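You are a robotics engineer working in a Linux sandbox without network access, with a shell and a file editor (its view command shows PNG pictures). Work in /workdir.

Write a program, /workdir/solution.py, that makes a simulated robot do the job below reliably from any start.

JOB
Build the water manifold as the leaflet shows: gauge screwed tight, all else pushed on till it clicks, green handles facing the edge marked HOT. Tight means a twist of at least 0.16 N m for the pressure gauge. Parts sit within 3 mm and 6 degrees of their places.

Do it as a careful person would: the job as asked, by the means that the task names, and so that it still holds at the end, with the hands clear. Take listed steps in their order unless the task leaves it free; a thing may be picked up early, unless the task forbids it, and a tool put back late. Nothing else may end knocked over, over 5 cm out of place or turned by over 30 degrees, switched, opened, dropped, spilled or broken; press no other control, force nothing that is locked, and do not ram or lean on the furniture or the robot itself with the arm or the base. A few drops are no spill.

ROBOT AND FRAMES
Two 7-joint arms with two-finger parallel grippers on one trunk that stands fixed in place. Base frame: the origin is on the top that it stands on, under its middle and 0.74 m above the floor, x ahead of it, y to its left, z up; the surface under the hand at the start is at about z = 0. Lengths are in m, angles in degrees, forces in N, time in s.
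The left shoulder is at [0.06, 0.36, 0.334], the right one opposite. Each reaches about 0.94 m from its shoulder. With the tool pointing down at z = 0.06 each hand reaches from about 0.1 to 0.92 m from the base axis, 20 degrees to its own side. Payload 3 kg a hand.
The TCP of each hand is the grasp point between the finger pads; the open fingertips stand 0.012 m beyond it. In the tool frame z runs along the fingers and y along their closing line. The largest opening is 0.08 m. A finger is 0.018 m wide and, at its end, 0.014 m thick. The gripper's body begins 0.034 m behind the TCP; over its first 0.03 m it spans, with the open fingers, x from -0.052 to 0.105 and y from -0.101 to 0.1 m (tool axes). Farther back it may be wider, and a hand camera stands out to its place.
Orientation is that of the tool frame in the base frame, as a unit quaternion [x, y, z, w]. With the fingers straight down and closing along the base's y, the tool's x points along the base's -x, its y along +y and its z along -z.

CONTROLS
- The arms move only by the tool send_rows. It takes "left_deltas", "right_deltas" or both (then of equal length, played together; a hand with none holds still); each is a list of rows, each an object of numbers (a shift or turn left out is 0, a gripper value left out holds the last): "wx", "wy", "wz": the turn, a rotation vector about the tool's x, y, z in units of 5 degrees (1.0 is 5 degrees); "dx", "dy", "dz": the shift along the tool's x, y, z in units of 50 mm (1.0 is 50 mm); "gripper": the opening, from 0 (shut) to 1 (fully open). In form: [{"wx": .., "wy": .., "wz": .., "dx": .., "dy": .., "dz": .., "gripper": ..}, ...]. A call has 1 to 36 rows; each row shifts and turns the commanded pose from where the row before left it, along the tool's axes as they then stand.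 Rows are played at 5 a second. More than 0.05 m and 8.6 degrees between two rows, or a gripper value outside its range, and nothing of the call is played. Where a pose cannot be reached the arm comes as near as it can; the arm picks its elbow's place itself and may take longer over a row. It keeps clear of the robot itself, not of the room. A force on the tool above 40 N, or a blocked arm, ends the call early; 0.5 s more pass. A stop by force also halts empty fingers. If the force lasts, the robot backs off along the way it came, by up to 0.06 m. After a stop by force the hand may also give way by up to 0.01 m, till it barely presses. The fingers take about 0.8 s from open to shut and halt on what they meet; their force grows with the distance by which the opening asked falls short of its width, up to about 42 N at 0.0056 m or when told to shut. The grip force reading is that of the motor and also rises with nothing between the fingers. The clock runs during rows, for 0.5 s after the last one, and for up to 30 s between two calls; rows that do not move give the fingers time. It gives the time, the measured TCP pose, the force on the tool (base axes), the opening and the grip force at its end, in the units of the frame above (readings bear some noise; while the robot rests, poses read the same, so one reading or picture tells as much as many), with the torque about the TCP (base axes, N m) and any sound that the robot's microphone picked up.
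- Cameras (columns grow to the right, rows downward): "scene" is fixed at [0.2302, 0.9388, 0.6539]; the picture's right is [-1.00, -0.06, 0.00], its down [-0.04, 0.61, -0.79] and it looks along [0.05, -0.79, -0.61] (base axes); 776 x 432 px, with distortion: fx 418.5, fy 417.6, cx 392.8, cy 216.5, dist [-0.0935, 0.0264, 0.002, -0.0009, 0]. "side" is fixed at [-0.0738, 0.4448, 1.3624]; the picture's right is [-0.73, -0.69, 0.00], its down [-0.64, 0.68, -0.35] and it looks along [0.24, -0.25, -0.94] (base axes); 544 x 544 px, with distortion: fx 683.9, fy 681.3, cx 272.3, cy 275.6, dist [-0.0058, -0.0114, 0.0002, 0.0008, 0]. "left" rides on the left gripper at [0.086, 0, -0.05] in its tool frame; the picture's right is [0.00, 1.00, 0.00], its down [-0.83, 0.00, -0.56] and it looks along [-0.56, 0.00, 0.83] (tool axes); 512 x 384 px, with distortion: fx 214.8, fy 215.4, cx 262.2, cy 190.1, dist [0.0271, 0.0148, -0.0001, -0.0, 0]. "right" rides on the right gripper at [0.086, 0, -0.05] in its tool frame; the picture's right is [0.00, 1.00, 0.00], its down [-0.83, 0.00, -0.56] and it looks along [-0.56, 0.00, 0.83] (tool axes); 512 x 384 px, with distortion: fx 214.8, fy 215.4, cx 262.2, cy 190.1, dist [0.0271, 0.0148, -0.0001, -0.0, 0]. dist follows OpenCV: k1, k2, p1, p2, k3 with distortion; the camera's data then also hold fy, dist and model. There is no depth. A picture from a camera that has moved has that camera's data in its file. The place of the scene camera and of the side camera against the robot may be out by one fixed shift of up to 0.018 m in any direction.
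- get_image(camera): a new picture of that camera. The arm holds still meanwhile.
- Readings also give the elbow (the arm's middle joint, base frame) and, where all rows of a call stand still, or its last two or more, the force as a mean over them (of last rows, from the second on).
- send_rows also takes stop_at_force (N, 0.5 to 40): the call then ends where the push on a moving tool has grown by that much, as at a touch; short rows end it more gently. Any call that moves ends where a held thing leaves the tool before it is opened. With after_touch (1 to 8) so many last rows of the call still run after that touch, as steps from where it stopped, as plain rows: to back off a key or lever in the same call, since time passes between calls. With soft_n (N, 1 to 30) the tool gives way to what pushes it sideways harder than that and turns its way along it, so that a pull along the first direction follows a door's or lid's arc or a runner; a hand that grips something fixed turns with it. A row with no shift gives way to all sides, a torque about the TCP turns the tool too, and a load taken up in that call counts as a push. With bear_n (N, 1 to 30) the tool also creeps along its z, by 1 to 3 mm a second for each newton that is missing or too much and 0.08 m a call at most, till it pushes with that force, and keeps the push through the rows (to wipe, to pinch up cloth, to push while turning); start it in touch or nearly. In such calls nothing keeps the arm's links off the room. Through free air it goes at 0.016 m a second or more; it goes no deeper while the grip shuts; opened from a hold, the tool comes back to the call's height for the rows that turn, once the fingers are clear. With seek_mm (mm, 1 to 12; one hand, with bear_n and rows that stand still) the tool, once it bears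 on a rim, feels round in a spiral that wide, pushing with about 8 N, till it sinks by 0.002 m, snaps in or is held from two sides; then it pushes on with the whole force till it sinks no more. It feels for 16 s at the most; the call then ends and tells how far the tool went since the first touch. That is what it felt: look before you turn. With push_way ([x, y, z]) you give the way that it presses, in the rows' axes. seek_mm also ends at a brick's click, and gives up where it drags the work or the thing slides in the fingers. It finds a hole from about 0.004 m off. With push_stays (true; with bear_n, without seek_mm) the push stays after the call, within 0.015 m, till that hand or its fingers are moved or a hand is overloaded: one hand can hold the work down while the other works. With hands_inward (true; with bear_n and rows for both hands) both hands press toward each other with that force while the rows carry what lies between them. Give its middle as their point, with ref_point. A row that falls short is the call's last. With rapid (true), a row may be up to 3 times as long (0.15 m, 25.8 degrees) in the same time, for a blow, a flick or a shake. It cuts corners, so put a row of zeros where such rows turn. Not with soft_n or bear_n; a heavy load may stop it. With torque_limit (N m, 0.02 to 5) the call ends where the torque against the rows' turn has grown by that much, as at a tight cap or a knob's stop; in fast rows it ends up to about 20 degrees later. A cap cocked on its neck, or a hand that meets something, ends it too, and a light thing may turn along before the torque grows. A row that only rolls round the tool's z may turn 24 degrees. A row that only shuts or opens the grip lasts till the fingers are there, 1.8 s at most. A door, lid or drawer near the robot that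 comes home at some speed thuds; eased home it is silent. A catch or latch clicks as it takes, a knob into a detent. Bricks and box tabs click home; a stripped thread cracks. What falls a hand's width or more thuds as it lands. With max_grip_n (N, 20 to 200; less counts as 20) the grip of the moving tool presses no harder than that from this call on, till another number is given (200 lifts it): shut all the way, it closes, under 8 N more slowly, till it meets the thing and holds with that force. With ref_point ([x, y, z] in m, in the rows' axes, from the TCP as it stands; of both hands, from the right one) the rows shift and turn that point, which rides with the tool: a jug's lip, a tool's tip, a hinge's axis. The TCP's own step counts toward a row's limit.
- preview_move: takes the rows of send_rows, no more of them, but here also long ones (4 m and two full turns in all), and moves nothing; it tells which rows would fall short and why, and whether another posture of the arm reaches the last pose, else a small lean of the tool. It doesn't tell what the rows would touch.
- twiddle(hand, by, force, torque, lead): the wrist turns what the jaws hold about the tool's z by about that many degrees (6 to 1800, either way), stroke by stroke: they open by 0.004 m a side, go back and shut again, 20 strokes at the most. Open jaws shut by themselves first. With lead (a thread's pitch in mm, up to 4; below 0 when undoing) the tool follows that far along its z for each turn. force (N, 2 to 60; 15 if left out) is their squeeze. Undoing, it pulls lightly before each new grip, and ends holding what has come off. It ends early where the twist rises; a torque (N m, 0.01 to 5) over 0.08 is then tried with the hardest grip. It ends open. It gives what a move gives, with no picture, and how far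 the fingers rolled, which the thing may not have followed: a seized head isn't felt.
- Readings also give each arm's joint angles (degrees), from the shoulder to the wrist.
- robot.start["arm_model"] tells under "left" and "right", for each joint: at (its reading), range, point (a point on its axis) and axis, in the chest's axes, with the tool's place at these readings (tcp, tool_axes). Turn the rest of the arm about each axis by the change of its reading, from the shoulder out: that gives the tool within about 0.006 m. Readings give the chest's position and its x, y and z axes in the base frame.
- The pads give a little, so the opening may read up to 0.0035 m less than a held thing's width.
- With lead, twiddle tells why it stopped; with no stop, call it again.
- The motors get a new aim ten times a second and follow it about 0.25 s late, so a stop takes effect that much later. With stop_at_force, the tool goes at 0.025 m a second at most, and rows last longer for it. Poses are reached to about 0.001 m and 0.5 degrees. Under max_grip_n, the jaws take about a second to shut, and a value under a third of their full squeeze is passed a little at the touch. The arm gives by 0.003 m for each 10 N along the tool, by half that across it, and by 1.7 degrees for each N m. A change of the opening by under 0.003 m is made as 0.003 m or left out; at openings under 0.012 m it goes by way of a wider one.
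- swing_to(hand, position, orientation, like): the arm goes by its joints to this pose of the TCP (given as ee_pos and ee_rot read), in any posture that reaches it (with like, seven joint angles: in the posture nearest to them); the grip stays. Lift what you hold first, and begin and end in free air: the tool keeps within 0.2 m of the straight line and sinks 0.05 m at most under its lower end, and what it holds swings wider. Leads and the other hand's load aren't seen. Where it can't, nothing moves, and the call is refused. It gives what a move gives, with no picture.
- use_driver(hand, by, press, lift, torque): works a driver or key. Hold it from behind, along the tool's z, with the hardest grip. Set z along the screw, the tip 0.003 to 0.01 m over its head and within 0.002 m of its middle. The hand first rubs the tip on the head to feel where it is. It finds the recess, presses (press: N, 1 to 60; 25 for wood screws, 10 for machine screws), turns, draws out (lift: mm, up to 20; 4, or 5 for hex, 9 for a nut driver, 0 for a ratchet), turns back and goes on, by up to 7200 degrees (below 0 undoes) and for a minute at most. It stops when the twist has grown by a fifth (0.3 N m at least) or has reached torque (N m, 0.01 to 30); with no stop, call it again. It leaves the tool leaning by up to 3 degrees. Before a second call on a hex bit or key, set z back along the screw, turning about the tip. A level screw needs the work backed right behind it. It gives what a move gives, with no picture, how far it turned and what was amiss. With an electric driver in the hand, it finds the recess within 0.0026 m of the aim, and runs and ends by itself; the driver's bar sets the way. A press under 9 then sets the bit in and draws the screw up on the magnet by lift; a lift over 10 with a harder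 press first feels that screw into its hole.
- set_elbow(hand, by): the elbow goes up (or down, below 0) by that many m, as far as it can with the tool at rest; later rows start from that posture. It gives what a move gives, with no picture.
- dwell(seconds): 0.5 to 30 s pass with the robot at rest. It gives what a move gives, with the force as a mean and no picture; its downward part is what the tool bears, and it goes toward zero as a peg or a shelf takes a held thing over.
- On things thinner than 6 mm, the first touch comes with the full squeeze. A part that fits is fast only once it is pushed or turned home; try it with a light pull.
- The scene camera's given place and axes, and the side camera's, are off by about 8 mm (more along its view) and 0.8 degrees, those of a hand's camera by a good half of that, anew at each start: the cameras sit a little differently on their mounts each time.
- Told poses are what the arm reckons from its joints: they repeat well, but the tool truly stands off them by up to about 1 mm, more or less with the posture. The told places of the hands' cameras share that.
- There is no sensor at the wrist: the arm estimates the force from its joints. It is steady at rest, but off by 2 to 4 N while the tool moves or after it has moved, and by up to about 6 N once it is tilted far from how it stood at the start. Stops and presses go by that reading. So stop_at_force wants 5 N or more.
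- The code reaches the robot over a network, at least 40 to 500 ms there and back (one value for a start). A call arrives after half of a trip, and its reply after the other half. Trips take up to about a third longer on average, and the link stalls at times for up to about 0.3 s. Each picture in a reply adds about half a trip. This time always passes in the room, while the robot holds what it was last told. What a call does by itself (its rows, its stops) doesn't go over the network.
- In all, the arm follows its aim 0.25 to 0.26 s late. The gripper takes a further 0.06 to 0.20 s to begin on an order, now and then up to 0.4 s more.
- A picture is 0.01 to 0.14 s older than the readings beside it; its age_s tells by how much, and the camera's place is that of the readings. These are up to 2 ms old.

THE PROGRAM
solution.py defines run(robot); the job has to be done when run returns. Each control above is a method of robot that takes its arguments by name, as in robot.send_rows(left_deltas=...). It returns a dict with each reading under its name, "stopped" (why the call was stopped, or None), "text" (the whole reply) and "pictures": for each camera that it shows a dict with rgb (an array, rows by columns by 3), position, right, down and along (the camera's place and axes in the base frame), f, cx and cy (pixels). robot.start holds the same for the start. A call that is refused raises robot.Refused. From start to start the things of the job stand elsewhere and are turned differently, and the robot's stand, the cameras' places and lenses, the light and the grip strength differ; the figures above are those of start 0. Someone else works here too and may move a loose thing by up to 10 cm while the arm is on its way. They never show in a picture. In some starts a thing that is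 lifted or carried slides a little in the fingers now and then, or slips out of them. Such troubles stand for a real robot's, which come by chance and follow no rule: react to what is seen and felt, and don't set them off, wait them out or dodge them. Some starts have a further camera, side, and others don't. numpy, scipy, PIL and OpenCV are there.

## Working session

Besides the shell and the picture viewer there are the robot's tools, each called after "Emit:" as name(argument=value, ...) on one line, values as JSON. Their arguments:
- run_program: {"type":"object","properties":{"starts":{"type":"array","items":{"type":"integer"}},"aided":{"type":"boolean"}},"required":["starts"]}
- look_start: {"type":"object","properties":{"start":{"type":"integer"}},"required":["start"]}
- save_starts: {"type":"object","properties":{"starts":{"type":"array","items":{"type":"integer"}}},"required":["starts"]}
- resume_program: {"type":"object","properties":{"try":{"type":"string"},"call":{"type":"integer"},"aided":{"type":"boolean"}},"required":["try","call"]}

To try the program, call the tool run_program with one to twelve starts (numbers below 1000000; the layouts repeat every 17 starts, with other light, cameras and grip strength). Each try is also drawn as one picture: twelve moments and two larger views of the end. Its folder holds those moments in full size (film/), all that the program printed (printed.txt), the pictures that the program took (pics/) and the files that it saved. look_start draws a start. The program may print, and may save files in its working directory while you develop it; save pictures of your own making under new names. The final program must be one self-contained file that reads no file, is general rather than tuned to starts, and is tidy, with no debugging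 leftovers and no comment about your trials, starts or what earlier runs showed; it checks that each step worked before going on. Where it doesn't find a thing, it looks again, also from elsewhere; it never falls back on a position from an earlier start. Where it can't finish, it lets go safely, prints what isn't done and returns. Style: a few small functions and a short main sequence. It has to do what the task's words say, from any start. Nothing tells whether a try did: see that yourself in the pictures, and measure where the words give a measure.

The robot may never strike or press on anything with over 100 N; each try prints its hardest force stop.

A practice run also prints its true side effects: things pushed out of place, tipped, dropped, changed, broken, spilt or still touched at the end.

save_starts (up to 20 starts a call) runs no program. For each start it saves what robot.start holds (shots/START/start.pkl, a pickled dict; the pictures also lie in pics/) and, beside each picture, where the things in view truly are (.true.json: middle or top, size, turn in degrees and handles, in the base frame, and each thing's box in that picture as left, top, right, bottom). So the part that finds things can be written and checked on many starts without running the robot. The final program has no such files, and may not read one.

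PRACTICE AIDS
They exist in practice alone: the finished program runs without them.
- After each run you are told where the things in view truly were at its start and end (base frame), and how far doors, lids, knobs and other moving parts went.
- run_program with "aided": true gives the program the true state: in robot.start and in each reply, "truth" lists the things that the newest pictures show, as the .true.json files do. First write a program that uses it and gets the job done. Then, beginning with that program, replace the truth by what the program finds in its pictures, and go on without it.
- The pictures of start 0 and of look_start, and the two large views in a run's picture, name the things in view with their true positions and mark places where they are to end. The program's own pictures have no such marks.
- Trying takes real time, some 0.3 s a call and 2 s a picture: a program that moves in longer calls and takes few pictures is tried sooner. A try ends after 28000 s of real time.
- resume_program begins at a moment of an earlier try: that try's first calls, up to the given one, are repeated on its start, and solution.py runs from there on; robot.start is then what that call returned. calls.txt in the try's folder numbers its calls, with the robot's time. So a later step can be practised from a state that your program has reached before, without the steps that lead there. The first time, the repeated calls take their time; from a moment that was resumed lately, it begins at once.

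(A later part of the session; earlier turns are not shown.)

```bash
cd /workdir && python mkfinal.py && cp -r src src_v11 && cp solution.py final_v11.py && sed -n 1,520p solution.py
```

```text
unknown []
unused top ['run']
unused attrs []
lines 1797 max width 120 over 130: 0
"""Builds the water manifold of the leaflet with two arms and their hand cameras."""
import copy
import itertools
from contextlib import suppress
from dataclasses import dataclass
from functools import partial

import cv2
import numpy as np
from numpy.linalg import inv as inverse, norm
from scipy import ndimage
from scipy.optimize import least_squares
from scipy.spatial.transform import Rotation as Rot


class Trouble(Exception):
    """A step did not work; it may be tried again."""


class NoWay(Trouble):
    """An arm cannot get to a posture."""


# ---------------------------------------------------------------- kinematics

UP, FLAT = np.array([0.0, 0.0, 1.0]), np.array([1.0, 1.0, 0.0])
SIX_WAYS = np.vstack([np.eye(3), -np.eye(3)])
HANDS = ("right", "left")
MIRROR = {"left": -1, "right": 1}
FOOT = {"left": np.array([0.06, 0.36, 0.0]), "right": np.array([0.06, -0.36, 0.0])}
JOINT_RANGE = np.array([[-164, 164], [-99, 99], [-164, 164], [6, 174], [-164, 164], [-33, 179], [-209, 119]])
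LINKS = [(0, .334, 0), (0, 0, -90), (0, .316, 90), (.0825, 0, 90), (-.0825, .384, -90), (0, 0, 90), (.088, 0, 90)]
TOOL_LENGTH = 0.207


def unit(v):
    return v / norm(v, axis=-1, keepdims=True)


def dot(a, b):
    return (a * b).sum(-1, keepdims=True)


def turn(axis, degrees):
    return cv2.Rodrigues(unit(np.asarray(axis, float)) * np.radians(degrees))[0]


def angle_between(a, b):
    return np.degrees(np.arccos(np.clip(unit(a) @ unit(b), -1, 1)))


def pose(position, axes):
    frame = np.eye(4)
    frame[:3, :3], frame[:3, 3] = axes, position
    return frame


def level(point, yaw=0.0):
    return pose(point, turn(UP, yaw))


def placed(frame, points):
    return np.asarray(points) @ frame[:3, :3].T + frame[:3, 3]


def heading(way):
    return np.degrees(np.arctan2(way[1], way[0]))


def shifted(frame, by):
    return pose(frame[:3, 3] + by, frame[:3, :3])


def attitude(yaw, lean=0.0, roll=0.0):
    """Tool axes: fingers down, camera toward -x; then leant (camera side up), rolled and yawed."""
    return turn(UP, yaw) @ turn([0, 1, 0], lean) @ turn([1, 0, 0], roll) @ np.diag([-1.0, 1.0, -1.0])


def link_frames(hand, joints):
    """Frames (n, 8, 4, 4) of the seven links and the tool for n rows of joint readings."""
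    side = MIRROR[hand]
    q = np.radians(np.atleast_2d(joints) * [side, 1, side, -1, side, -1, side] + [0, 0, 0, 0, 0, 180, 0])
    frame = np.tile(np.eye(4), (len(q), 1, 1))
    frame[:, :3, 3] = FOOT[hand]
    frames = []
    for (a, d, twist), c, s in zip(LINKS, np.cos(q.T), np.sin(q.T)):
        fixed, joint = np.eye(4), np.tile(np.eye(4), (len(q), 1, 1))
        fixed[:3, :3], fixed[0, 3] = turn([1, 0, 0], twist), a
        joint[:, 0, 0], joint[:, 0, 1], joint[:, 1, 0], joint[:, 1, 1], joint[:, 2, 3] = c, -s, s, c, d
        frame = frame @ fixed @ joint
        frames.append(frame)
    tool = np.diag([-1.0, -1.0, 1.0, 1.0])
    tool[2, 3] = TOOL_LENGTH
    return np.stack(frames + [frame @ tool], 1)


def postures(hand, position, axes):
    """Joint readings that give a tool pose: one row per last-joint angle and branch, NaN where none."""
    side = MIRROR[hand]
    last = np.arange(JOINT_RANGE[6, 0] + 4, JOINT_RANGE[6, 1] - 3, 4)
    wrist_branch = np.repeat([1, 1, -1, -1], len(last))[:, None]
    shoulder_branch = np.repeat([1, -1, 1, -1], len(last))[:, None]
    q7 = np.radians(side * np.tile(last, 4))[:, None]
    x6, y6 = -np.cos(q7) * axes[:, 0] + np.sin(q7) * axes[:, 1], -axes[:, 2]
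    back = FOOT[hand] + 0.334 * UP - (position + TOOL_LENGTH * y6 - 0.088 * x6)
    upper, lower = np.hypot(.316, .0825), np.hypot(.384, .0825)
    with np.errstate(invalid="ignore", divide="ignore"):
        q4 = np.arccos((upper ** 2 + lower ** 2 - dot(back, back)) / (2 * upper * lower))
        q4 += np.arctan2(.316, .0825) + np.arctan2(.384, .0825) - 2 * np.pi
        across = .0825 - .0825 * np.cos(q4) - .316 * np.sin(q4)
        along = -.384 + .0825 * np.sin(q4) - .316 * np.cos(q4)
        a, b = dot(back, x6), dot(back, y6)
        q6 = np.arctan2(a, b) + wrist_branch * np.arccos(along / np.hypot(a, b))
        y4, x5 = np.sin(q6) * x6 + np.cos(q6) * y6, np.cos(q6) * x6 - np.sin(q6) * y6
        x4 = (back - along * y4) / across
        q5 = np.arctan2(-dot(x5, np.cross(x4, y4)), dot(x5, x4))
        x3, z3 = np.cos(q4) * x4 - np.sin(q4) * y4, np.sin(q4) * x4 + np.cos(q4) * y4
        q2 = shoulder_branch * np.arccos(np.clip(z3[:, 2:], -1, 1))
        q1 = np.arctan2(shoulder_branch * z3[:, 1:2], shoulder_branch * z3[:, :1])
        z2 = np.c_[-np.sin(q1), np.cos(q1), 0 * q1]
        q3 = np.arctan2(dot(x3, z2), dot(x3, np.cross(z2, z3)))
        q6 = (q6 + 1) % (2 * np.pi) - 1
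    return np.degrees(np.c_[side * q1, q2, side * q3, -q4, side * q5, np.pi - q6, side * q7])


def joint_margin(joints):
    """Degrees left till a joint's limit; -99 where there is no posture."""
    return np.nan_to_num(np.minimum(joints - JOINT_RANGE[:, 0], JOINT_RANGE[:, 1] - joints).min(-1), nan=-99)


# ---------------------------------------------------------------- clearance

# The robot as balls (x, y, z, radius): its foot, and per link in that link's frame.
FOOT_BALLS = np.array([(0, 0, 0, .072), (0, 0, .035, .068), (0, 0, .07, .064), (0, 0, .1, .06), (0, 0, .13, .057),
                       (-.07, .03, .02, .07), (-.07, -.03, .02, .07)])
LINK_BALLS = np.array([
    (0, 0, 0, -.17, .057), (0, 0, -.015, -.12, .06), (0, 0, -.045, -.07, .06), (0, 0, -.072, 0, .058),
    (0, 0, -.03, 0, .06), (1, 0, 0, .03, .06), (1, 0, 0, .072, .058), (1, 0, -.07, .045, .06),
    (1, 0, -.12, .015, .06), (1, 0, -.17, 0, .057), (2, 0, 0, -.1, .057), (2, .02, .015, -.06, .06),
    (2, .05, .035, -.03, .058), (2, .0825, .055, 0, .057), (3, 0, 0, 0, .057), (3, 0, 0, .055, .057),
    (3, -.04, .035, .035, .058), (3, -.065, .06, .015, .058), (3, -.0825, .095, 0, .057), (4, 0, 0, -.23, .057),
    (4, 0, .035, -.18, .05), (4, 0, .06, -.13, .045), (4, 0, .07, -.09, .045), (4, 0, .075, -.045, .047),
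    (4, 0, .08, 0, .05), (4, 0, .035, 0, .052), (5, 0, 0, .02, .05), (5, .045, .005, .005, .048),
    (5, .088, -.01, 0, .046), (5, .088, .038, 0, .046)])
PALM_BALLS = np.array(
    [(x, y, -.044, .01) for x in (-.01, .01) for y in np.linspace(-.092, .092, 17)]
    + [(0, y, z, radius - (radius - .025) * abs(y) / .078) for y in np.linspace(-.078, .078, 9)
       for z, radius in ((-.066, .026), (-.084, .03), (-.1, .033))]
    + [(-.042, y, z, .01) for y in (-.01, .01) for z in (-.044, -.058, -.072)]
    + [(.094, 0, -.062, .021), (.067, 0, -.076, .011), (.047, 0, -.088, .011)]
    + [(x * (.034 - abs(y) / 9), y, -.114, .011) for x in (-1, 1) for y in np.linspace(-.054, .054, 7)]
    + [(0, 0, -.132, .045), (0, 0, -.165, .045), (0, .06, -.122, .03), (0, -.06, -.122, .03)])
FINGER_BALLS = np.array([(-.003, .007, .005, .007), (.003, .007, .005, .007), (0, .009, -.006, .009),
                         (0, .013, -.017, .011), (0, .017, -.028, .011)])


def hand_balls(opening):
    finger = FINGER_BALLS + [0, opening / 2, 0, 0]
    return np.vstack([PALM_BALLS, finger, finger * [1, -1, 1, 1]])


def carried(balls, frames):
    """Balls (m, 4) moved by frames (n, 4, 4) or (n, m, 4, 4)."""
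    frames = frames if frames.ndim == 4 else frames[:, None]
    centres = np.einsum("...ij,...j->...i", frames[..., :3, :3], balls[:, :3]) + frames[..., :3, 3]
    return np.concatenate([centres, np.broadcast_to(balls[:, 3:], centres.shape[:2] + (1,))], -1)


def arm_balls(hand, joints, tool_balls):
    """The right arm's balls in each posture; the left arm is its mirror image."""
    frames = link_frames("right", joints)
    links = carried(LINK_BALLS[:, 1:], frames[:, LINK_BALLS[:, 0].astype(int)]) * [1, MIRROR[hand], 1, 1]
    return np.concatenate([links, carried(tool_balls, link_frames(hand, joints)[:, 7])], 1)


def ball_gap(a, b):
    """Smallest gap between the balls a (n, m, 4) and b (k, 4) or (n, k, 4), for each n."""
    b = np.broadcast_to(b, (len(a),) + b.shape[-2:])
    p, q = a[..., :3], b[..., :3]
    square = dot(p, p) + dot(q, q).swapaxes(1, 2) - 2 * p @ q.swapaxes(1, 2)
    return (np.sqrt(np.maximum(square, 0)) - a[..., 3:] - b[:, None, :, 3]).min((1, 2))


def solid_gap(outside, radii):
    """Smallest gap from balls to a solid, given how far their centres lie outside it along each of its axes."""
    outside = np.ascontiguousarray(np.moveaxis(outside, -1, 0))
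    return (norm(np.maximum(outside, 0), axis=0) + np.minimum(outside.max(0), 0) - radii).min(-1)


@dataclass(eq=False)
class Box:
    centre: np.ndarray
    axes: np.ndarray
    half: tuple

    def gap(self, balls):
        return solid_gap(np.abs((balls[..., :3] - self.centre) @ self.axes) - self.half, balls[..., 3])

    def corners(self):
        return self.centre + (np.array(list(itertools.product((-1, 1), repeat=3))) * self.half) @ self.axes.T


@dataclass(eq=False)
class Rod:
    foot: np.ndarray
    axis: np.ndarray
    radius: float
    length: float

    def gap(self, balls):
        offset = balls[..., :3] - self.foot
        along = offset @ self.axis
        out = np.sqrt(np.maximum((offset ** 2).sum(-1) - along ** 2, 0)) - self.radius
        return solid_gap(np.stack([out, np.abs(along - self.length / 2) - self.length / 2], -1), balls[..., 3])

    def corners(self):
        out = self.radius * unit(np.cross(self.axis, np.roll(self.axis, 1) * [1, -1, 1]))
        return np.array([self.foot + end * self.axis + turn(self.axis, spin) @ out
                         for end in (0, self.length) for spin in range(0, 360, 45)])


TABLE = Box(-UP, np.eye(3), (3, 3, 1))
TRUNK = [Box(np.array([0.0, 0.0, 0.055]), np.eye(3), (0.074, 0.026, 0.055)),
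         Rod(np.array([-0.005, 0.0, 0.0]), UP, 0.05, 0.08),
         Rod(np.array([0.007, 0.0, 0.11]), unit(np.array([-0.233, 0.0, 1.0])), 0.03, 1.0)]
PEDESTALS = [Rod(FOOT[hand], UP, 0.07, 0.13) for hand in HANDS]
WORKSPACE_SIDES = [Box(np.array([0.0, y, 0.0]), np.eye(3), (3, 1, 3)) for y in (-1.62, 1.9)]
FEET = np.vstack([FOOT_BALLS + np.r_[FOOT[hand], 0] for hand in HANDS])
FOOT_ROOM, ARM_ROOM, SELF_ROOM = 0.043, 0.055, 0.025  # what the robot keeps free round itself


def room_gap(balls, solids):
    return np.min([solid.gap(balls) for solid in solids], 0)


def room_over(points, solids, heights=(0.01,)):
    """How far the solids are from each of the points, at these heights above it."""
    spots = points[..., None, :] + np.outer(heights, UP)
    return room_gap(np.concatenate([spots, np.zeros_like(spots[..., :1])], -1), solids)


# ---------------------------------------------------------------- pictures

WHITE, DARK, COPPER, BRASS, GREEN, RED, BLUE, COLOURED = range(8)
FINGER_OUTLINE = [(.01, -.001, .013), (.01, .016, .013), (.011, -.001, -.01), (.011, .019, -.01),
                  (.013, .008, -.034), (.013, .032, -.034)]


def ramp(values, low, high):
    return np.clip((values - low) / (high - low), 0, 1)


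def grey_of(rgb, white, widths):
    """The colour of the picture's grey parts, mostly the table, narrowed down from a first guess."""
    pixels = rgb[::4, ::4].reshape(-1, 3)
    for width in widths:
        tint = pixels / white
        off = np.ptp(tint, axis=1) / tint.mean(1)
        white = np.median(pixels[off <= max(width, np.quantile(off, 0.02))], 0)
    return white


def balanced(rgb, casts):
    """The picture scaled so that grey reads (1, 1, 1). Its colour cast is added to those of its camera so far."""
    rgb = rgb.astype(np.float32) + 1
    casts.append(unit(grey_of(rgb, np.ones(3), (0.45, 0.3, 0.2, 0.1, 0.1))))
    cast = np.median(casts, 0)
    return (rgb / cast / norm(grey_of(rgb, cast, [0.08]))).astype(np.float32)


def colour_maps(rgb):
    """How well each pixel shows each of the colours, from 0 to 1."""
    hue, strength, light = cv2.split(cv2.cvtColor(cv2.GaussianBlur(rgb, (0, 0), 0.6), cv2.COLOR_RGB2HSV))

    def tone(middle, flat, zero, weak, strong):
        return ramp(np.abs((hue - middle + 180) % 360 - 180), zero, flat) * ramp(strength, weak, strong)

    plain = ramp(strength, 0.45, 0.2)
    return np.stack([plain * ramp(light, 1.05, 1.35), ramp(light, 1.0, 0.6) * ramp(strength, 0.6, 0.35),
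                     tone(21, 4, 10, 0.35, 0.52), tone(40, 6, 12, 0.43, 0.53), tone(125, 35, 60, 0.1, 0.25),
                     tone(2, 8, 15, 0.3, 0.55), tone(222, 20, 35, 0.2, 0.45), 1 - plain], -1)


class Picture:
    """A picture of a hand camera, with the hand as it then stood."""

    def __init__(self, data, arm):
        self.arm, self.tool, self.opening = arm, arm.tool, arm.opening
        self.covers = Part(arm.load.kind, arm.tool @ arm.load.frame).solids() if arm.load else []
        self.told = pose(data["position"], np.transpose([data["right"], data["down"], data["along"]]))
        self.focal = np.array([data["f"], data.get("fy", data["f"])])
        self.middle = np.array([data["cx"], data["cy"]])
        self.lens = np.array(data.get("dist", [0.0] * 5), float)
        self.rgb = balanced(data["rgb"], arm.casts)
        self.colours = colour_maps(self.rgb)
        self.shades = cv2.GaussianBlur(np.log(self.rgb + 0.15), (0, 0), 0.7)

    @property
    def camera(self):
        error = self.arm.mount_error
        return self.told @ pose(error[:3], Rot.from_rotvec(error[3:]).as_matrix())

    def of_load(self):
        """The same picture in the tool's frame, with the load as a thing to look at."""
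        picture = copy.copy(self)
        picture.told, picture.tool, picture.covers = inverse(self.tool) @ self.told, np.eye(4), []
        return picture

    def without(self, solids):
        """The same picture with these solids covered up."""
        picture = copy.copy(self)
        picture.covers = self.covers + solids
        return picture

    def project(self, points):
        camera = self.camera
        local = (points - camera[:3, 3]) @ camera[:3, :3]
        flat = local[..., :2] / np.maximum(local[..., 2:], 1e-4)
        square = np.minimum(dot(flat, flat), 4)
        k1, k2, p1, p2, k3 = self.lens
        skew = 2 * flat * (flat @ [[p2], [p1]]) + square * [p2, p1]
        return (flat * (1 + square * (k1 + square * (k2 + square * k3))) + skew) * self.focal + self.middle

    def rays(self, pixels):
        flat = cv2.undistortPoints(((pixels - self.middle) / self.focal)[:, None], np.eye(3), self.lens)[:, 0]
        return unit(np.c_[flat, np.ones(len(flat))] @ self.camera[:3, :3].T)

    def open_view(self):
        """1 for the pixels that neither the hand nor anything that is covered up hides, else 0."""
        mask = np.ones(self.rgb.shape[:2], np.float32)
        mask[:2] = mask[-2:] = mask[:, :2] = mask[:, -2:] = 0
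        finger = np.array([(x * wide, self.opening / 2 + y, z) for x in (-1, 1) for wide, y, z in FINGER_OUTLINE])
        blocks = [placed(self.tool, finger[corners] * [1, side, 1]) for side in (-1, 1)
                  for corners in ([0, 1, 2, 3, 6, 7, 8, 9], [2, 3, 4, 5, 8, 9, 10, 11])]
        for block in blocks + [solid.corners() for solid in self.covers]:
            if (placed(inverse(self.told), block)[:, 2] < 0.01).any():
                continue
            pixels = np.clip(self.project(block), -2000, 2000)
            cv2.fillConvexPoly(mask, cv2.convexHull(pixels.astype(np.int32)), 0)
        mask[int(self.project(placed(self.tool, [0.02, 0, -0.03]))[1]):] = 0
        return mask

    def shows(self, point, radius, slant):
        """Whether the point lies in open view, with this much round it, at most so many degrees off straight below."""
        return (angle_between(self.camera[:3, 3] - point, UP) < slant
                and self.sample(self.open_view(), grid(level(point), radius, radius / 2)).min() == 1)

    def sample(self, image, points):
        """The image's values where a grid of points (rows, columns, 3) falls."""
        pixels = self.project(points).astype(np.float32)
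        return cv2.remap(image, pixels[..., 0], pixels[..., 1], cv2.INTER_LINEAR)


def grid(frame, half, spacing):
    """Points spread over the frame's x-y plane."""
    x, y = (np.arange(-round(h / spacing), round(h / spacing) + 1) * spacing for h in np.broadcast_to(half, 2))
    return frame[:3, 3] + x[:, None, None] * frame[:3, 0] + y[:, None] * frame[:3, 1]


def mean_view(pictures, image_of, points):
    """An image of each picture, laid on the grid of points and averaged over the pictures that see them."""
    seen = [p.sample(p.open_view(), points) for p in pictures]
    total = sum(p.sample(image_of(p), points) * s for p, s in zip(pictures, seen))
    return total / np.maximum(sum(seen, np.zeros(points.shape[:2], np.float32)), 1)


def peak(values, points):
    return points[np.unravel_index(values.argmax(), values.shape)], values.max()


# ---------------------------------------------------------------- the board

# The board's frame lies under its middle; its -x points to the edge marked HOT. Ports count from 1.
BAR_X = {"hot": -0.048, "cold": 0.048}
PORT_TOP, CLAMP_Y = 0.079, 0.116
WORK_AREA = (np.array([0.36, 0.15, 0.0]), (0.34, 0.55))  # middle and half sides
TABLE_AREA = (np.array([0.36, 0.15, 0.0]), (0.45, 0.65))


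def port(bar, number):
    return np.array([BAR_X[bar], 0.058 * (3.5 - number), PORT_TOP])


SPIGOTS = np.array([port(bar, n) for bar in BAR_X for n in range(1, 7) if (bar, n) != ("cold", 6)])


def find_board(pictures):
    """The board's rough frame: two copper bars, with red clamps on the hot one and blue on the cold one."""
    spacing = 0.003
    points = grid(level(WORK_AREA[0] + 0.048 * UP), WORK_AREA[1], spacing)
    marks = {COPPER: [(x, y, weight) for x, weight in ((-.048, 1), (.048, 1), (0, -1), (-.09, -.5), (.09, -.5))
                      for y in np.linspace(-.17, .17, 18)] + [(x, y, -2) for x in (-.048, .048) for y in (-.2, .2)],
             RED: [(BAR_X["hot"], y, 8) for y in (-CLAMP_Y, CLAMP_Y)],
             BLUE: [(BAR_X["cold"], y, 8) for y in (-CLAMP_Y, CLAMP_Y)]}
    maps = {c: np.pad(ndimage.gaussian_filter(mean_view(pictures, lambda p: p.colours[..., c], points), 1), 80)
            for c in marks}
    found = []
    for yaw in range(-180, 180, 2):
        score = 0
        for colour, spots in marks.items():
            offsets = np.round(np.array(spots)[:, :2] @ turn(UP, yaw)[:2, :2].T / spacing).astype(int) + 80
            for (i, j), spot in zip(offsets, spots):
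                score = score + spot[2] * maps[colour][i:i + points.shape[0], j:j + points.shape[1]]
        centre, best = peak(score, points)
        found.append((best, yaw, centre * FLAT))
    best, yaw, centre = max(found, key=lambda f: f[0])
    if best < 25:
        raise Trouble("the board is not in sight")
    return pose(centre, turn(UP, yaw))


def spigot_response(picture, points, spacing):
    """How well each point of a grid is the middle of a spigot's dark end."""
    radius, blur = 0.0064, max(0.0005, spacing)
    away = norm(grid(np.eye(4), radius + 3 * blur, spacing), axis=-1) - radius
    ring = away * np.exp(-0.5 * (away / blur) ** 2)
    ring = np.where(ring > 0, ring / ring[ring > 0].sum(), -ring / ring[ring < 0].sum())
    return cv2.filter2D(picture.sample(picture.rgb @ np.float32([1, 0, -0.7]), points), -1, ring)


def spigots_seen(picture, board, slack):
    """(spigot, pixel) for each spigot in the picture, searched as one pattern first and then one by one."""
    spots = [(spigot, at) for spigot, at in zip(SPIGOTS, placed(board, SPIGOTS)) if picture.shows(at, 0.008, 55)]
    if not spots:
        return []
    offsets = grid(np.eye(4), slack + 0.009, 0.001)
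    together = sum(ndimage.maximum_filter(spigot_response(picture, at + offsets, 0.001), 5) for _, at in spots)
    shift = peak(ndimage.gaussian_filter(together, 1)[9:-9, 9:-9], offsets[9:-9, 9:-9])[0]
    seen = []
    for spigot, at in spots:
        points = grid(level(at + shift), 0.013, 0.0002)
        middle, response = peak(spigot_response(picture, points, 0.0002)[42:-42, 42:-42], points[42:-42, 42:-42])
        if response > 0.06:
            seen.append((spigot, picture.project(middle)))
    return seen


def calibrate(arm, pictures, board, yaw_doubt=1.0):
    """Fits how the arm's camera sits on its mount, and the board's frame, to the spigots in the pictures."""
    def frame(values):
        arm.mount_error = values[:6]
        return board @ pose([*values[6:8], 0], turn(UP, np.degrees(values[8])))

    def misses(values, sights, stray):
        trial = frame(values)
        pixels = np.concatenate([(p.project(placed(trial, spigots)) - seen).ravel() for p, spigots, seen in sights])
        return np.r_[stray * np.arctan(pixels / stray), values[:6] / 0.01, values[8] / yaw_doubt]

    values = np.r_[arm.mount_error, 0, 0, 0]
    for slack in (0.024, 0.012, 0.002):
        sights = [(p, spigots_seen(p, frame(values), slack)) for p in pictures]
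        sights = [(p, *map(np.array, zip(*seen))) for p, seen in sights if len(seen) >= 3]
        if not sights:
            raise Trouble("the %s camera does not see the spigots" % arm.hand)
        fit = least_squares(misses, values, args=(sights, slack * 400), x_scale=1e-3)
        values = fit.x
    if len(fit.fun) < 40 or np.median(np.abs(fit.fun)) > 0.6:
        raise Trouble("the %s camera's pictures do not fit the board" % arm.hand)
    return frame(values)


# ---------------------------------------------------------------- the leaflet's stand

LEAFLET_WIDTH, LEAFLET_HEIGHT, LEAFLET_LEAN = 0.42, 0.31, 30


def crossings(a, b):
    """Points in space where the rays of like features in two pictures meet."""
    sift = cv2.SIFT_create(contrastThreshold=0.02)
    (spots_a, marks_a), (spots_b, marks_b) = (
        sift.detectAndCompute(np.clip(p.rgb.mean(2) * 128, 0, 255).astype(np.uint8), p.open_view().astype(np.uint8))
        for p in (a, b))
    pairs = cv2.BFMatcher(crossCheck=True).match(marks_a, marks_b)
    rays_a = a.rays(np.array([spots_a[pair.queryIdx].pt for pair in pairs]))
    rays_b = b.rays(np.array([spots_b[pair.trainIdx].pt for pair in pairs]))
    across, baseline = np.cross(rays_a, rays_b), b.camera[:3, 3] - a.camera[:3, 3]
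    points = a.camera[:3, 3] + rays_a * dot(np.cross(baseline, rays_b), across) / dot(across, across)
    return points[np.abs(unit(across) @ baseline) < 0.005]


def find_leaflet(row, pictures):
    """The leaning leaflet and the stand behind it, as a box: its plane from a row of pictures, its ends from all."""
    points = np.vstack([crossings(a, b) for a, b in zip(row, row[1:])])
    points = points[(points[:, 2] > 0) & (points[:, 2] < 0.28)]
    planes = []
    for yaw in np.arange(-90, 90, 0.25):
        axes = turn(UP, yaw) @ turn([0, 1, 0], LEAFLET_LEAN)
        alike = np.exp(-(np.subtract.outer(points @ axes[:, 0], points @ axes[:, 0]) / 0.003) ** 2)
        planes.append((alike.sum(1).max(), points[alike[alike.sum(1).argmax()] > 0.3], axes))
    _, printed, axes = max(planes, key=lambda plane: plane[0])
    if len(printed) < 30:
        raise Trouble("the leaflet is not in sight")
    foot = np.median(printed @ axes, 0) @ axes.T
    foot -= axes[:, 2] * foot[2] / axes[2, 2]
    shifts, half = np.linspace(-0.4, 0.4, 401), round(LEAFLET_WIDTH / 0.004)
    strip = grid(pose(foot + 0.06 * axes[:, 2], axes[:, [2, 1, 0]]), (0.07, 0.4), 0.002)
    sheet = mean_view(pictures, lambda p: p.shades[..., 1], strip)
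    lower_edge = ramp(np.abs(ndimage.gaussian_filter(sheet, 1, order=(2, 0))[:18]).max(0), 0.01, 0.03)
    sides = ramp(np.median(np.abs(ndimage.gaussian_filter(sheet, 1.5, order=(0, 1))[12:]), 0), 0, 0.02)
    covered = (np.abs(np.subtract.outer(shifts, (printed - foot) @ axes[:, 1])) < LEAFLET_WIDTH / 2).mean(1)
    fits = ndimage.uniform_filter1d(lower_edge, 2 * half) + covered + 0.1 * np.roll(sides, half) * np.roll(sides, -half)
    foot += axes[:, 1] * shifts[fits.argmax()]
    centre = foot + axes @ [0.06, 0, LEAFLET_HEIGHT / 2]
    return Box(centre, axes, (0.064, LEAFLET_WIDTH / 2 + 0.008, LEAFLET_HEIGHT / 2))


# ---------------------------------------------------------------- the parts

@dataclass(eq=False)
class Kind:
    """A kind of part. Its frame lies at its foot, with z along it and x toward the handle, if it has one."""
    name: str
    outline: list  # from the foot's middle to the top's: (radius, height, colour of the surface that ends there)
    body: tuple  # where it is widest and is held: (radius, from height, to height, colour)
    grips: tuple  # heights at which it is taken, the securest first
    other_grips: tuple = ()  # heights at which it may also be taken where it lies
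    tilts: tuple = (0, 90, 180)  # in which it can rest
    stands_at: float = 0.0  # the height of its foot in its rack
    handle: Box = None
```

```bash
cd /workdir && sed -n 520,1010p solution.py
```

```text
    def __post_init__(self):
        self.radius, self.length = max(r for r, _, _ in self.outline), self.outline[-1][1]
        self.rims, self.flanks = [], []
        ends = [np.array([r, 0.0, z]) for r, z, _ in [(0, 0, None)] + self.outline]
        faces = [(b - a, np.cross([0, 1, 0], unit(b - a)), colour)
                 for a, b, (_, _, colour) in zip(ends, ends[1:], self.outline)]
        for k, (way, normal, colour) in enumerate(faces):
            if colour is None:
                continue
            for end, inward, j in ((ends[k], way, k - 1), (ends[k + 1], -way, k + 1)):
                if end[0]:
                    beyond = faces[j][1] * (faces[j][2] == colour)
                    for spin in np.linspace(0, 360, 8 + int(end[0] / 0.0012), endpoint=False):
                        vectors = np.array([end, [0, 1, 0], inward, normal, beyond]) @ turn(UP, spin).T
                        self.rims.append(np.r_[vectors.ravel(), colour])
            count = int((ends[k + 1] - ends[k])[2] / 0.005)
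            self.flanks += [(*(ends[k] + t * way)[::2], colour) for t in (np.arange(count) + 0.5) / count]
        radius, low, high, _ = self.body
        self.core = np.array([(0, 0, z, min(z, self.length - z, next(r for r, top, _ in self.outline if top >= z)))
                              for z in np.linspace(0.005, self.length - 0.005, 8)])
        self.balls = list(self.core) + [(*(radius - 0.005) * turn(UP, spin)[:2, 0], z, 0.005)
                                        for z in (low + 0.005, high - 0.005) for spin in range(0, 360, 45)]
        if self.handle:
            self.balls += [(*(self.handle.centre + z * UP), 0.006) for z in (-0.01, 0, 0.01)]
            for normal, beyond in ((a, b) for a in SIX_WAYS for b in SIX_WAYS if a @ b == 0):
                along = np.cross(normal, beyond)
                for t in np.linspace(-0.7, 0.7, 6) if along[2] else [0]:
                    point = self.handle.centre + (normal + beyond + t * along) * self.handle.half
                    self.rims.append(np.r_[point, along, -2 * beyond * self.handle.half, normal, beyond, GREEN])
        self.rims, self.flanks, self.balls = map(np.array, (self.rims, self.flanks, self.balls))

    def at_rest(self, tilt, yaw, height):
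        """Its frame where it rests at a tilt, with the point at this height of its axis over the origin."""
        axes = turn(UP, yaw) @ turn([0, 1, 0], tilt)
        lowest = min(z * axes[2, 2] - r * np.sin(np.radians(tilt)) for r, z, _ in self.outline)
        return pose(-height * axes[:, 2] * FLAT - lowest * UP, axes)

    def edges(self, eyes):
        """Its edges for each eye (n, 3) in its frame: points, steps across their faces, colours, which are seen."""
        rims = np.broadcast_to(self.rims, (len(eyes),) + self.rims.shape)
        point, along, inward, normal, beyond = (rims[..., k:k + 3] for k in range(0, 15, 3))
        sight = unit(eyes[:, None] - point)
        seen = (dot(normal, sight) > 0.1) & (dot(beyond, sight) <= 0)
        across = np.cross(along, sight)
        across *= dot(across, inward) / (dot(across, across) + 1e-9)

        radius, height, colour = np.tile(self.flanks, (2, 1)).T[..., None]
        side = np.repeat([1, -1], len(self.flanks))[:, None]
        away = norm(eyes[:, None, :2], axis=-1, keepdims=True) + 1e-9
        toward, ratio = eyes[:, None] * FLAT / away, np.minimum(radius / away, 1)
        out = ratio * toward + side * np.sqrt(1 - ratio ** 2) * np.cross(UP, toward)
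        point = np.concatenate([point, radius * out + height * UP], 1)
        seen = np.concatenate([seen, ratio < 0.5], 1)[..., 0] & ~self.hides(point, eyes[:, None] - point)
        colours = np.r_[self.rims[:, 15], colour[:, 0]].astype(int)
        return point, np.concatenate([across, -2 * radius * out], 1), colours, seen

    def hides(self, points, ways):
        radius, low, high, _ = self.body
        limits = np.sort((np.array([low + 0.001, high - 0.001]) - points[..., 2:]) / (ways[..., 2:] + 1e-9), -1)
        first, last = np.maximum(limits[..., :1], 0), limits[..., 1:]
        nearest = np.clip(-dot(points[..., :2], ways[..., :2]) / dot(ways[..., :2], ways[..., :2]), first, last)
        return (first < last)[..., 0] & (norm((points + nearest * ways)[..., :2], axis=-1) < radius - 0.0015)


COLLAR = [(.008, 0, None), (.012, 0, DARK), (.013, .0035, DARK)]
GAUGE = Kind("gauge", [(.006, 0, BRASS), (.006, .0265, BRASS), (.025, .0265, DARK), (.025, .0464, DARK),
                       (.023, .0464, None), (0, .0464, WHITE)], (.025, .0265, .0464, WHITE), (0.038,),
             tilts=(0, 54, 90, 180), stands_at=0.008)
STOP = Kind("end stop", COLLAR + [(.013, .026, BRASS), (.0095, .03, BRASS), (0, .03, BRASS)], (.013, 0, .026, BRASS),
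            (0.016, 0.02))
VALVE = Kind("valve", COLLAR + [(.013, .0565, BRASS), (.012, .06, WHITE), (.008, .06, WHITE), (0, .06, COLOURED)],
             (.013, 0, .06, BRASS), (0.04, 0.048), other_grips=(0.058, 0.0625, 0.005, 0.03),
             handle=Box(np.array([.022, 0, .031]), np.eye(3), np.array([.0025, .004, .015])))
ARRESTOR = Kind("arrestor", COLLAR + [(.013, .02, BRASS), (.011, .02, BRASS), (.011, .096, COPPER),
                                      (.006, .106, COPPER), (0, .106, COPPER)], (.011, 0, .096, COPPER), (0.087,),
                other_grips=(0.07, 0.05, 0.012), tilts=(0, 91))
STUBS = BLUE_STUB, RED_STUB = tuple(
    Kind(name, [(.0064, 0, DARK), (.008, 0, colour), (.008, .1, colour), (.0064, .1, colour), (0, .1, DARK)],
         (.008, 0, .1, colour), (0.085,), other_grips=(0.015, 0.068, 0.032, 0.05), tilts=(0, 90))
    for name, colour in (("blue stub", BLUE), ("red stub", RED)))
KINDS = (GAUGE, VALVE, ARRESTOR, BLUE_STUB, RED_STUB, STOP)


@dataclass(eq=False)
class Part:
    kind: Kind
    frame: np.ndarray

    @property
    def foot(self):
        return self.frame[:3, 3]

    @property
    def middle(self):
        return placed(self.frame, np.mean(self.kind.body[1:3]) * UP)

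    @property
    def tilt(self):
        return angle_between(self.frame[:3, 2], UP)

    @property
    def on_end(self):
        return abs(self.frame[2, 2]) > 0.999

    @property
    def aslant(self):
        """Of a load: whether it lies other than flat between the pads."""
        return abs(self.frame[1, 2]) > 0.1

    def settled(self):
        """The part as it would rest on the table, if it nearly does so."""
        axis, height = self.frame[:3, 2], np.mean(self.kind.body[1:3])
        for tilt in self.kind.tilts:
            middle = placed(self.kind.at_rest(tilt, 0, height), height * UP) + self.middle * FLAT
            if 0.1 < abs(tilt - self.tilt) < 12 and norm(middle - self.middle) < 0.003:
                axes = turn(np.cross(UP, axis), tilt - self.tilt) @ self.frame[:3, :3]
                return Part(self.kind, pose(middle - height * axes[:, 2], axes))
        return self

    def in_hand(self, tool):
        """The part with its frame in the tool's. A stub's ends are alike, and the far one counts as its foot."""
        frame = inverse(tool) @ self.frame
        if self.kind in STUBS and norm(frame[:3, 3]) < 0.4 * self.kind.length:
            frame = frame @ pose(self.kind.length * UP, turn([1, 0, 0], 180))
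        return Part(self.kind, frame)

    def solids(self):
        (radius, low, _, _), handle, axes = self.kind.body, self.kind.handle, self.frame[:3, :3]
        solids = [Rod(placed(self.frame, low * UP), axes[:, 2], radius, self.kind.length - low)]
        solids += [Rod(self.foot, axes[:, 2], self.kind.outline[0][0], low)] if low else []
        return solids + ([Box(placed(self.frame, handle.centre), axes, handle.half)] if handle else [])

    def balls(self):
        return carried(self.kind.balls, self.frame[None])[0]


def likeness(kind, frames, pictures, blur=0.0, lenient=0.0):
    """How well the pictures show the kind's edges at each of the frames (n, 4, 4), from 0 to 1."""
    total, weight = np.zeros(len(frames)), np.zeros(len(frames))
    for picture in pictures:
        view = picture.open_view()
        middles = frames[:, :3, 3] + frames[:, :3, 2] * kind.length * 0.7
        inside = np.flatnonzero(picture.sample(view, middles[None])[0] > 0.5)
        if not len(inside):
            continue
        axes, feet = frames[inside, :3, :3], frames[inside, None, :3, 3]
        eyes = ((picture.camera[:3, 3] - feet) @ axes)[:, 0]
        point, inward, colour, seen = kind.edges(eyes)
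        pixel = norm(eyes[:, None] - point, axis=-1, keepdims=True) / picture.focal[0]
        width = norm(inward, axis=-1, keepdims=True) + 1e-9
        edge, step = (picture.project((point + s * inward / width * pixel) @ axes.swapaxes(1, 2) + feet)
                      for s in (0, 1))
        near = np.maximum(1.3, blur / pixel)
        deep = np.maximum(near, np.minimum(3, width / pixel / 2))

        def across(image, reach):
            return [cv2.remap(image, (edge + s * reach * (step - edge)).astype(np.float32), None, cv2.INTER_LINEAR)
                    for s in (1, -1)]

        seen &= np.minimum(*across(view, deep)) > 0.5
        contrast = norm(np.subtract(*across(picture.shades, near)), axis=-1)
        member, member_out = (values[:, np.arange(len(colour)), colour] for values in across(picture.colours, deep))
        fits = (lenient + (1 - lenient) * member * (1 - 0.85 * member_out)) * contrast / (contrast + 0.25)
        counts = seen * (ramp(width / pixel, -1, 3) / pixel)[..., 0]
        total[inside] += (fits * counts).sum(1)
        weight[inside] += counts.sum(1) + 0.03 * (1 / pixel[..., 0]).sum(1)
    return total / np.maximum(weight, 1e-9)


def refine(kind, frame, pictures, pivot, spread, rounds=7, lenient=0.0):
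    """The frame that fits best near the given one, and its likeness.

    It may shift (m) along and turn (degrees) about the axes of the pivot frame, by about the six values of spread.
    """
    rng = np.random.default_rng(0)
    middle, width = np.zeros(6), np.array(spread, float)
    count = 40 * np.count_nonzero(spread)
    for blur in np.geomspace(max(spread[:3]) / 2, 0.0003, rounds):
        trials = middle + width * rng.normal(size=(count, 6))
        trials[0] = middle
        best = trials[np.argsort(-likeness(kind, varied(frame, pivot, trials), pictures, blur, lenient))[:count // 8]]
        middle, width = best.mean(0), 0.35 * width + 0.7 * best.std(0)
    found = varied(frame, pivot, middle[None])
    return found[0], likeness(kind, found, pictures)[0]


def varied(frame, pivot, changes):
    moves = np.tile(np.eye(4), (len(changes), 1, 1))
    moves[:, :3, 3], moves[:, :3, :3] = changes[:, :3], Rot.from_rotvec(changes[:, 3:], degrees=True).as_matrix()
    return pivot @ moves @ inverse(pivot) @ frame


def likely_frames(kind, tilt, pictures, points, where=True):
    """Frames of the kind resting at a tilt on each point of a grid that has its colour."""
    height = kind.length * (0.3 if tilt else 0.8)
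    colour = int(min(kind.flanks, key=lambda flank: abs(flank[1] - height))[2]) if tilt else kind.body[3]
    rests = np.array([kind.at_rest(tilt, yaw, height) for yaw in (range(0, 360, 20) if tilt % 180 else [0])])
    shown = mean_view(pictures, lambda p: cv2.dilate(p.colours[..., colour], np.ones((5, 5))),
                      points + placed(rests[0], height * UP))
    spots = points[where & (shown > 0.4)]
    frames = np.tile(rests, (len(spots), 1, 1))
    frames[:, :3, 3] += np.repeat(spots, len(rests), 0)
    return frames


def turned_to_handle(kind, frame, pictures):
    """The frame, spun about its z till its x points to the middle of the green handle."""
    if not kind.handle:
        return frame
    spins = np.arange(-180, 180, 2)
    frames = varied(frame, frame, np.outer(spins, [0, 0, 0, 0, 0, 1]))
    spots = kind.handle.centre + np.outer(np.linspace(-0.014, 0.014, 8), UP)
    green = np.zeros(len(spins))
    for picture in pictures:
        eyes = ((picture.camera[:3, 3] - frame[:3, 3]) @ frames[:, :3, :3])[:, None]
        shown = picture.sample(picture.colours[..., GREEN], spots @ frames[:, :3, :3].swapaxes(1, 2) + frame[:3, 3])
        green += ((shown - 0.1) * ~kind.hides(spots, eyes - spots)).mean(1) / (eyes ** 2).sum((1, 2))
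    best = spins[ndimage.gaussian_filter1d(green, 3, mode="wrap").argmax()]
    away = (spins - best + 180) % 360 - 180
    weights = np.maximum(green - 0.3 * green.max(), 0) * (np.abs(away) < 25) + 1e-9
    return frame @ level(np.zeros(3), best + np.average(away, weights=weights))


def fitted_to(kind, frame, pictures):
    """The part that fits best near a rough frame, and its likeness. One that stands on end stays on end."""
    on_end = Part(kind, frame).on_end
    spread = np.array([.002, .002, 0, 0, 0, 0] if on_end else [.002, .002, .003, 7, 7, 0])
    for scale in (1,) if on_end else (1, 0.5):
        frame = turned_to_handle(kind, frame, pictures)
        frame, score = refine(kind, frame, pictures, pose(Part(kind, frame).middle, frame[:3, :3]), scale * spread, 5)
    return Part(kind, turned_to_handle(kind, frame, pictures)).settled(), score


def parts_seen(kind, frames, pictures, count):
    """(part, likeness) for the frames that look most like the kind and differ from each other, best first."""
    batches = [frames[k:k + 500] for k in range(0, len(frames), 500)]
    scores = np.concatenate([[]] + [likeness(kind, batch, pictures, 0.002) for batch in batches])
    found = []
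    while len(found) < count and scores.max(initial=0) > 0.1:
        frame = frames[scores.argmax()]
        found.append(fitted_to(kind, frame, pictures))
        close = norm(frames[:, :3, 3] - frame[:3, 3], axis=1) < 1.6 * kind.radius
        scores[close & (frames[:, :3, 2] @ frame[:3, 2] > 0.85)] = 0
    return sorted(found, key=lambda pair: -pair[1])


def spotted(part, picture):
    """The part's frame and likeness in a close picture; it may have been shifted or turned a little on the table."""
    shifts = grid(np.eye(4), 0.009, 0.0015).reshape(-1, 3)
    fits = likeness(part.kind, np.array([shifted(part.frame, by) for by in shifts]), [picture], 0.001, 0.2)
    by = shifts[(fits - 4 * norm(shifts, axis=1)).argmax()]
    reach, spin = (0.002, 7) if 25 < part.tilt < 168 else (0.001, 7 * bool(part.kind.handle))
    return refine(part.kind, shifted(part.frame, by), [picture], level(part.middle + by), [reach, reach, 0, 0, 0, spin],
                  lenient=0.5 * part.on_end)


def shift_of(load, picture, swayed):
    """A load's new frame if it has slid down or swung between the fingers by more than can be misjudged, else None.

    A stub's swing shows only if it is wide, and is looked for only if the stub may have hung out of plumb.
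    """
    down, along = picture.tool[:3, :3].T @ -UP, load.frame[:3, 2]
    way = np.sign(along @ down) * along if abs(along @ down) > 0.7 else down
    may_swing = load.tilt < 168 and (load.kind is ARRESTOR or load.kind in STUBS and swayed)
    slide, swing = np.meshgrid(np.arange(-0.0035, 0.028, 0.001), np.arange(-30, 31, 1.5) if may_swing else [0.0])
    frames = np.array([pose(np.zeros(3), turn([0, 1, 0], degrees)) @ shifted(load.frame, length * way)
                       for length, degrees in zip(slide.flat, swing.flat)])
    fits = likeness(load.kind, frames, [picture.of_load()], 0.001, 0.4).reshape(slide.shape)
    doubt = 0.8 * np.abs(slide) + np.abs(swing) / 1500
    if load.kind in STUBS:
        doubt += np.where(np.abs(swing) > 10, 0.035, np.abs(swing))
    best = (ndimage.gaussian_filter(fits, 0.7) - doubt).argmax()
    return frames[best] if slide.flat[best] > 0.003 or abs(swing.flat[best]) > 3 else None


# ---------------------------------------------------------------- moving an arm

PARKED = {"left": np.array([0.0, -35, -50, 135, -30, 70, -35]), "right": np.array([0.0, -25, 0, 130, 0, 75, 0])}
OPEN = 0.08
GENTLE = 12  # N: moves near things end at this force
SIGHT_LINE = unit(np.array([-0.4, 0.0, 0.92]))  # in tool axes: the middle of what the fingers leave free to see
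PAST_LOAD = unit(SIGHT_LINE + [[0, 0.35, 0], [0, -0.35, 0]])
LOW_AIR = Box(np.zeros(3), np.eye(3), (3, 3, 0.05))  # not travelled through, as things get moved about in it


class Arm:
    def __init__(self, robot, hand, bench):
        self.robot, self.hand, self.bench = robot, hand, bench
        self.mount_error, self.casts = np.zeros(6), []  # of its camera
        self.board = None  # the board's frame, as this arm measures it
        self.load = None  # the part in the fingers, with its frame in the tool's
        self.refused = np.zeros((0, 7))  # postures that it could not get to
        self.read(robot.start)
        self.lens_at = placed(inverse(self.tool), robot.start["pictures"][hand]["position"])

    @property
    def other(self):
        return self.bench.arms[HANDS[self.hand == "right"]]

    def read(self, reply):
        self.reply = reply
        self.tool = pose(reply[self.hand + "_ee_pos"], Rot.from_quat(reply[self.hand + "_ee_rot"]).as_matrix())
        self.aim = self.tool  # the commanded frame, from which rows count
        self.joints = np.array(reply[self.hand + "_joint angles"], float)
        self.opening = reply[self.hand + "_width"]
        self.force = np.array(reply[self.hand + "_force"], float)
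        if self.load and (self.opening < 0.006 or "left the tool" in str(reply["stopped"])):
            part, self.load = Part(self.load.kind, self.tool @ self.load.frame), None
            self.bench.slipped(part)
            raise Trouble("the %s slipped out of the %s hand" % (part.kind.name, self.hand))
        return reply

    def tool_balls(self):
        """The hand and its load, the latter also where it would be after a slide."""
        balls = hand_balls(self.opening)
        return np.vstack([balls, self.load.balls(), self.load.balls() + [0, 0, 0.015, 0]]) if self.load else balls

    def clearances(self, joints, tool_balls, solids, other_joints):
        """For each posture, the arm's room to each solid and beyond each thing that the robot itself keeps it from."""
        balls = arm_balls(self.hand, joints, tool_balls)
        far = balls[:, 20:len(LINK_BALLS) + len(PALM_BALLS) + 2 * len(FINGER_BALLS)]
        other = arm_balls(self.other.hand, other_joints, hand_balls(OPEN))[0, 1:]
        from_refused = np.abs(joints[:, None] - self.refused).max(2).min(1, initial=360)
        return np.transpose([solid.gap(balls[:, 10:]) for solid in solids] + [
            ball_gap(far, FEET) - FOOT_ROOM, ball_gap(far, balls[:, :11]) - SELF_ROOM,
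            ball_gap(balls[:, 5:], other) - ARM_ROOM, 0.002 * (from_refused - 10), 0.01 * joint_margin(joints)])

    def posture_for(self, frames, tool_balls, solids, room=0.002, near=None):
        """The best posture at the first tool frame from which the arm can follow all of them, and its cost."""
        track = np.stack([postures(self.hand, f[:3, 3], f[:3, :3]) for f in frames], 1)
        margin = joint_margin(track).min(1)
        usable = (margin > 3) & (np.abs(np.diff(track, axis=1)).max((1, 2), initial=0) < 25)
        track, margin = track[usable], margin[usable]
        first = track[:, 0]
        cost = 0.15 * np.maximum(15 - margin, 0) + np.abs(first) @ [.004, 0, .008, 0, .008, 0, .004]
        cost += 0.02 * np.maximum(15 - first[:, 5], 0)
        if near is not None:
            cost += 0.003 * np.abs(first - near).sum(1)
        for k in np.argsort(cost)[:24:3]:
            if self.clearances(track[k], tool_balls, solids, PARKED[self.other.hand]).min() > room:
                return first[k], cost[k]
        return None, np.inf

    def raised(self, joints, height):
        """The nearest posture with the tool straight above where it is in this one."""
        frame = link_frames(self.hand, joints)[0, 7]
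        choice = postures(self.hand, frame[:3, 3] * FLAT + height * UP, frame[:3, :3])
        away = np.where(joint_margin(choice) > 3, np.abs(choice - joints).sum(1), np.inf)
        return choice[away.argmin()] if away.min() < np.inf and height > frame[2, 3] else joints

    def route(self, goal):
        """Postures that lead to the goal by straight, free joint moves, as low and direct as may be."""
        solids, balls = self.bench.solids() + [LOW_AIR], self.tool_balls()
        ends = np.array([self.joints, goal])
        at_ends = self.clearances(ends, balls, solids, self.other.joints)
        at_ends = np.minimum(at_ends, np.clip(at_ends.min(1, keepdims=True), 0.008, 0.02))

        def free(a, b):
            steps = np.linspace(a, b, int(np.abs(b - a).max() / 2) + 2)
            away = np.abs(steps[:, None] - ends).max(2, keepdims=True)
            need = np.minimum(0.02, (at_ends - 0.002 + 0.001 * np.maximum(away - 2, 0)).min(1))
            return all((self.clearances(steps[k::4], balls, solids, self.other.joints) >= need[k::4]).all()
                       for k in range(min(4, len(steps))))

        top = link_frames(self.hand, ends)[:, 7, 2, 3].max()
        arches = ([ends[0], *(self.raised(end, top + extra) for end in ends), ends[1]]
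                  for extra in (0, 0.03, 0.06, 0.1, 0.15))
        for path in itertools.chain([list(ends)], arches):
            if all(map(free, path, path[1:])):
                return shortened(path, free)
        return shortened(tree_path(ends, free, np.random.default_rng(int(self.reply["time_s"] * 10))), free)

    def swing(self, joints, halvings=2):
        """One straight joint move, made in halves where the robot refuses it. False if it refuses those too."""
        frame = link_frames(self.hand, joints)[0, 7]
        try:
            self.read(self.robot.swing_to(hand=self.hand, position=frame[:3, 3].tolist(), like=joints.tolist(),
                                          orientation=Rot.from_matrix(frame[:3, :3]).as_quat().tolist()))
        except self.robot.Refused:
            if not halvings:
                self.refused = np.vstack([self.refused, joints])
                return False
            return self.swing((self.joints + joints) / 2, halvings - 1) and self.swing(joints, halvings - 1)
        if self.reply["stopped"]:
            raise Trouble("the %s arm was stopped on its way" % self.hand)
        self.aim = frame
        return True

    def travel(self, goal):
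        """Goes to a posture in short moves, with the other arm out of the way; shorter and slower ones with a load."""
        if np.abs(goal - self.joints).max() < 0.5:
            return
        if np.abs(self.other.joints - PARKED[self.other.hand]).max() > 10 and goal is not PARKED[self.hand]:
            self.other.travel(PARKED[self.other.hand])
        for _ in range(4):
            path, stops = self.route(goal), []
            for a, b in zip(path, path[1:]):
                way = norm(np.diff(link_frames(self.hand, np.linspace(a, b, 9))[:, 7, :3, 3], axis=0), axis=1).sum()
                count = max(np.abs(b - a).max() / 70, way / (0.08 if self.load else 0.25))
                stops += list(np.linspace(a, b, int(count) + 2)[1:])
            if not path:
                break
            if all(map(self.swing, stops)):
                return
        self.refused = np.vstack([self.refused, goal])
        raise NoWay("there is no way for the %s arm" % self.hand)

    def send(self, rows, **options):
        return self.read(self.robot.send_rows(**{self.hand + "_deltas": rows}, **options))

    def line(self, frame, step=0.03, **options):
        """Leads the tool straight to the frame, in rows of at most this length."""
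        axes, way = self.aim[:3, :3], frame[:3, 3] - self.aim[:3, 3]
        spin = Rot.from_matrix(axes.T @ frame[:3, :3]).as_rotvec(degrees=True)
        count = int(min(30, np.ceil(max(norm(way) / step, norm(spin) / 7, 1))))
        rows = []
        for _ in range(count):
            values = np.r_[axes.T @ way / count / 0.05, spin / count / 5]
            rows.append(dict(zip(("dx", "dy", "dz", "wx", "wy", "wz"), values.tolist())))
            axes = axes @ Rot.from_rotvec(spin / count, degrees=True).as_matrix()
        if not self.send(rows, **options)["stopped"]:
            self.aim = frame
        return self.reply

    def ease_to(self, frame):
        if self.line(frame, stop_at_force=GENTLE)["stopped"] or norm(self.tool[:3, 3] - frame[:3, 3]) > 0.004:
            self.bench.tried.append(frame)
            raise Trouble("the %s hand met something" % self.hand)

    def rise(self, height):
        self.line(shifted(self.aim, height * UP), stop_at_force=2 * GENTLE)

    def set_opening(self, opening):
        aim = self.aim
        self.send([{"gripper": float(np.clip(opening / OPEN, 0, 1))}])
        self.aim = aim

    def look(self):
        return Picture(self.robot.get_image(camera=self.hand)["pictures"][self.hand], self)

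    def viewpoint(self, point, distance, attitudes):
        """A posture for a picture of the point: in the first attitude (yaw, lean) that is easy, else the least hard."""
        options = [(7, None)]
        sights = PAST_LOAD if self.load else [SIGHT_LINE]
        for farther, (yaw, lean), sight in itertools.product((0, 0.07, 0.14), attitudes, sights):
            axes = attitude(yaw * MIRROR[self.hand], lean)
            frame = pose(point - axes @ (self.lens_at + (distance + farther) * sight), axes)
            joints, cost = self.posture_for([frame], self.tool_balls(), self.bench.solids() + [LOW_AIR], room=0.015)
            if cost < 2.6:
                return joints
            options.append((cost + 10 * farther, joints))
        return min(options, key=lambda option: option[0])[1]

    def look_at(self, point, distance, attitudes):
        """A list of one picture of the point, or of none if the arm cannot get there."""
        joints = self.viewpoint(point, distance, attitudes)
        if joints is not None:
            with suppress(NoWay):
                self.travel(joints)
                return [self.look()]
        return []


def tree_path(ends, free, rng):
    """A free path between two postures, found by growing a tree from each toward the other. Empty if none is."""
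    trees = [[ends[0]]], [[ends[1]]]
    for attempt in range(2000):
        side = attempt % 2
        aim = ends[0] + rng.uniform(-0.2, 1.2) * (ends[1] - ends[0]) + rng.normal(0, rng.uniform(10, 50), 7)
        aim = np.clip(aim, JOINT_RANGE[:, 0] + 4, JOINT_RANGE[:, 1] - 4)
        branch = min(trees[side], key=lambda b: norm(b[-1] - aim))
        node = branch[-1] + (aim - branch[-1]) * min(1, 45 / norm(aim - branch[-1]))
        if free(branch[-1], node):
            trees[side].append(branch + [node])
            facing = min(trees[1 - side], key=lambda b: norm(b[-1] - node))
            if free(node, facing[-1]):
                return (branch + [node] + facing[::-1])[::1 - 2 * side]
    return []


def shortened(path, free):
    short, k = path[:1], 0
    while k < len(path) - 1:
        k = next(j for j in range(len(path) - 1, k, -1) if j == k + 1 or free(path[k], path[j]))
        short.append(path[k])
    return short


# ---------------------------------------------------------------- the bench
```

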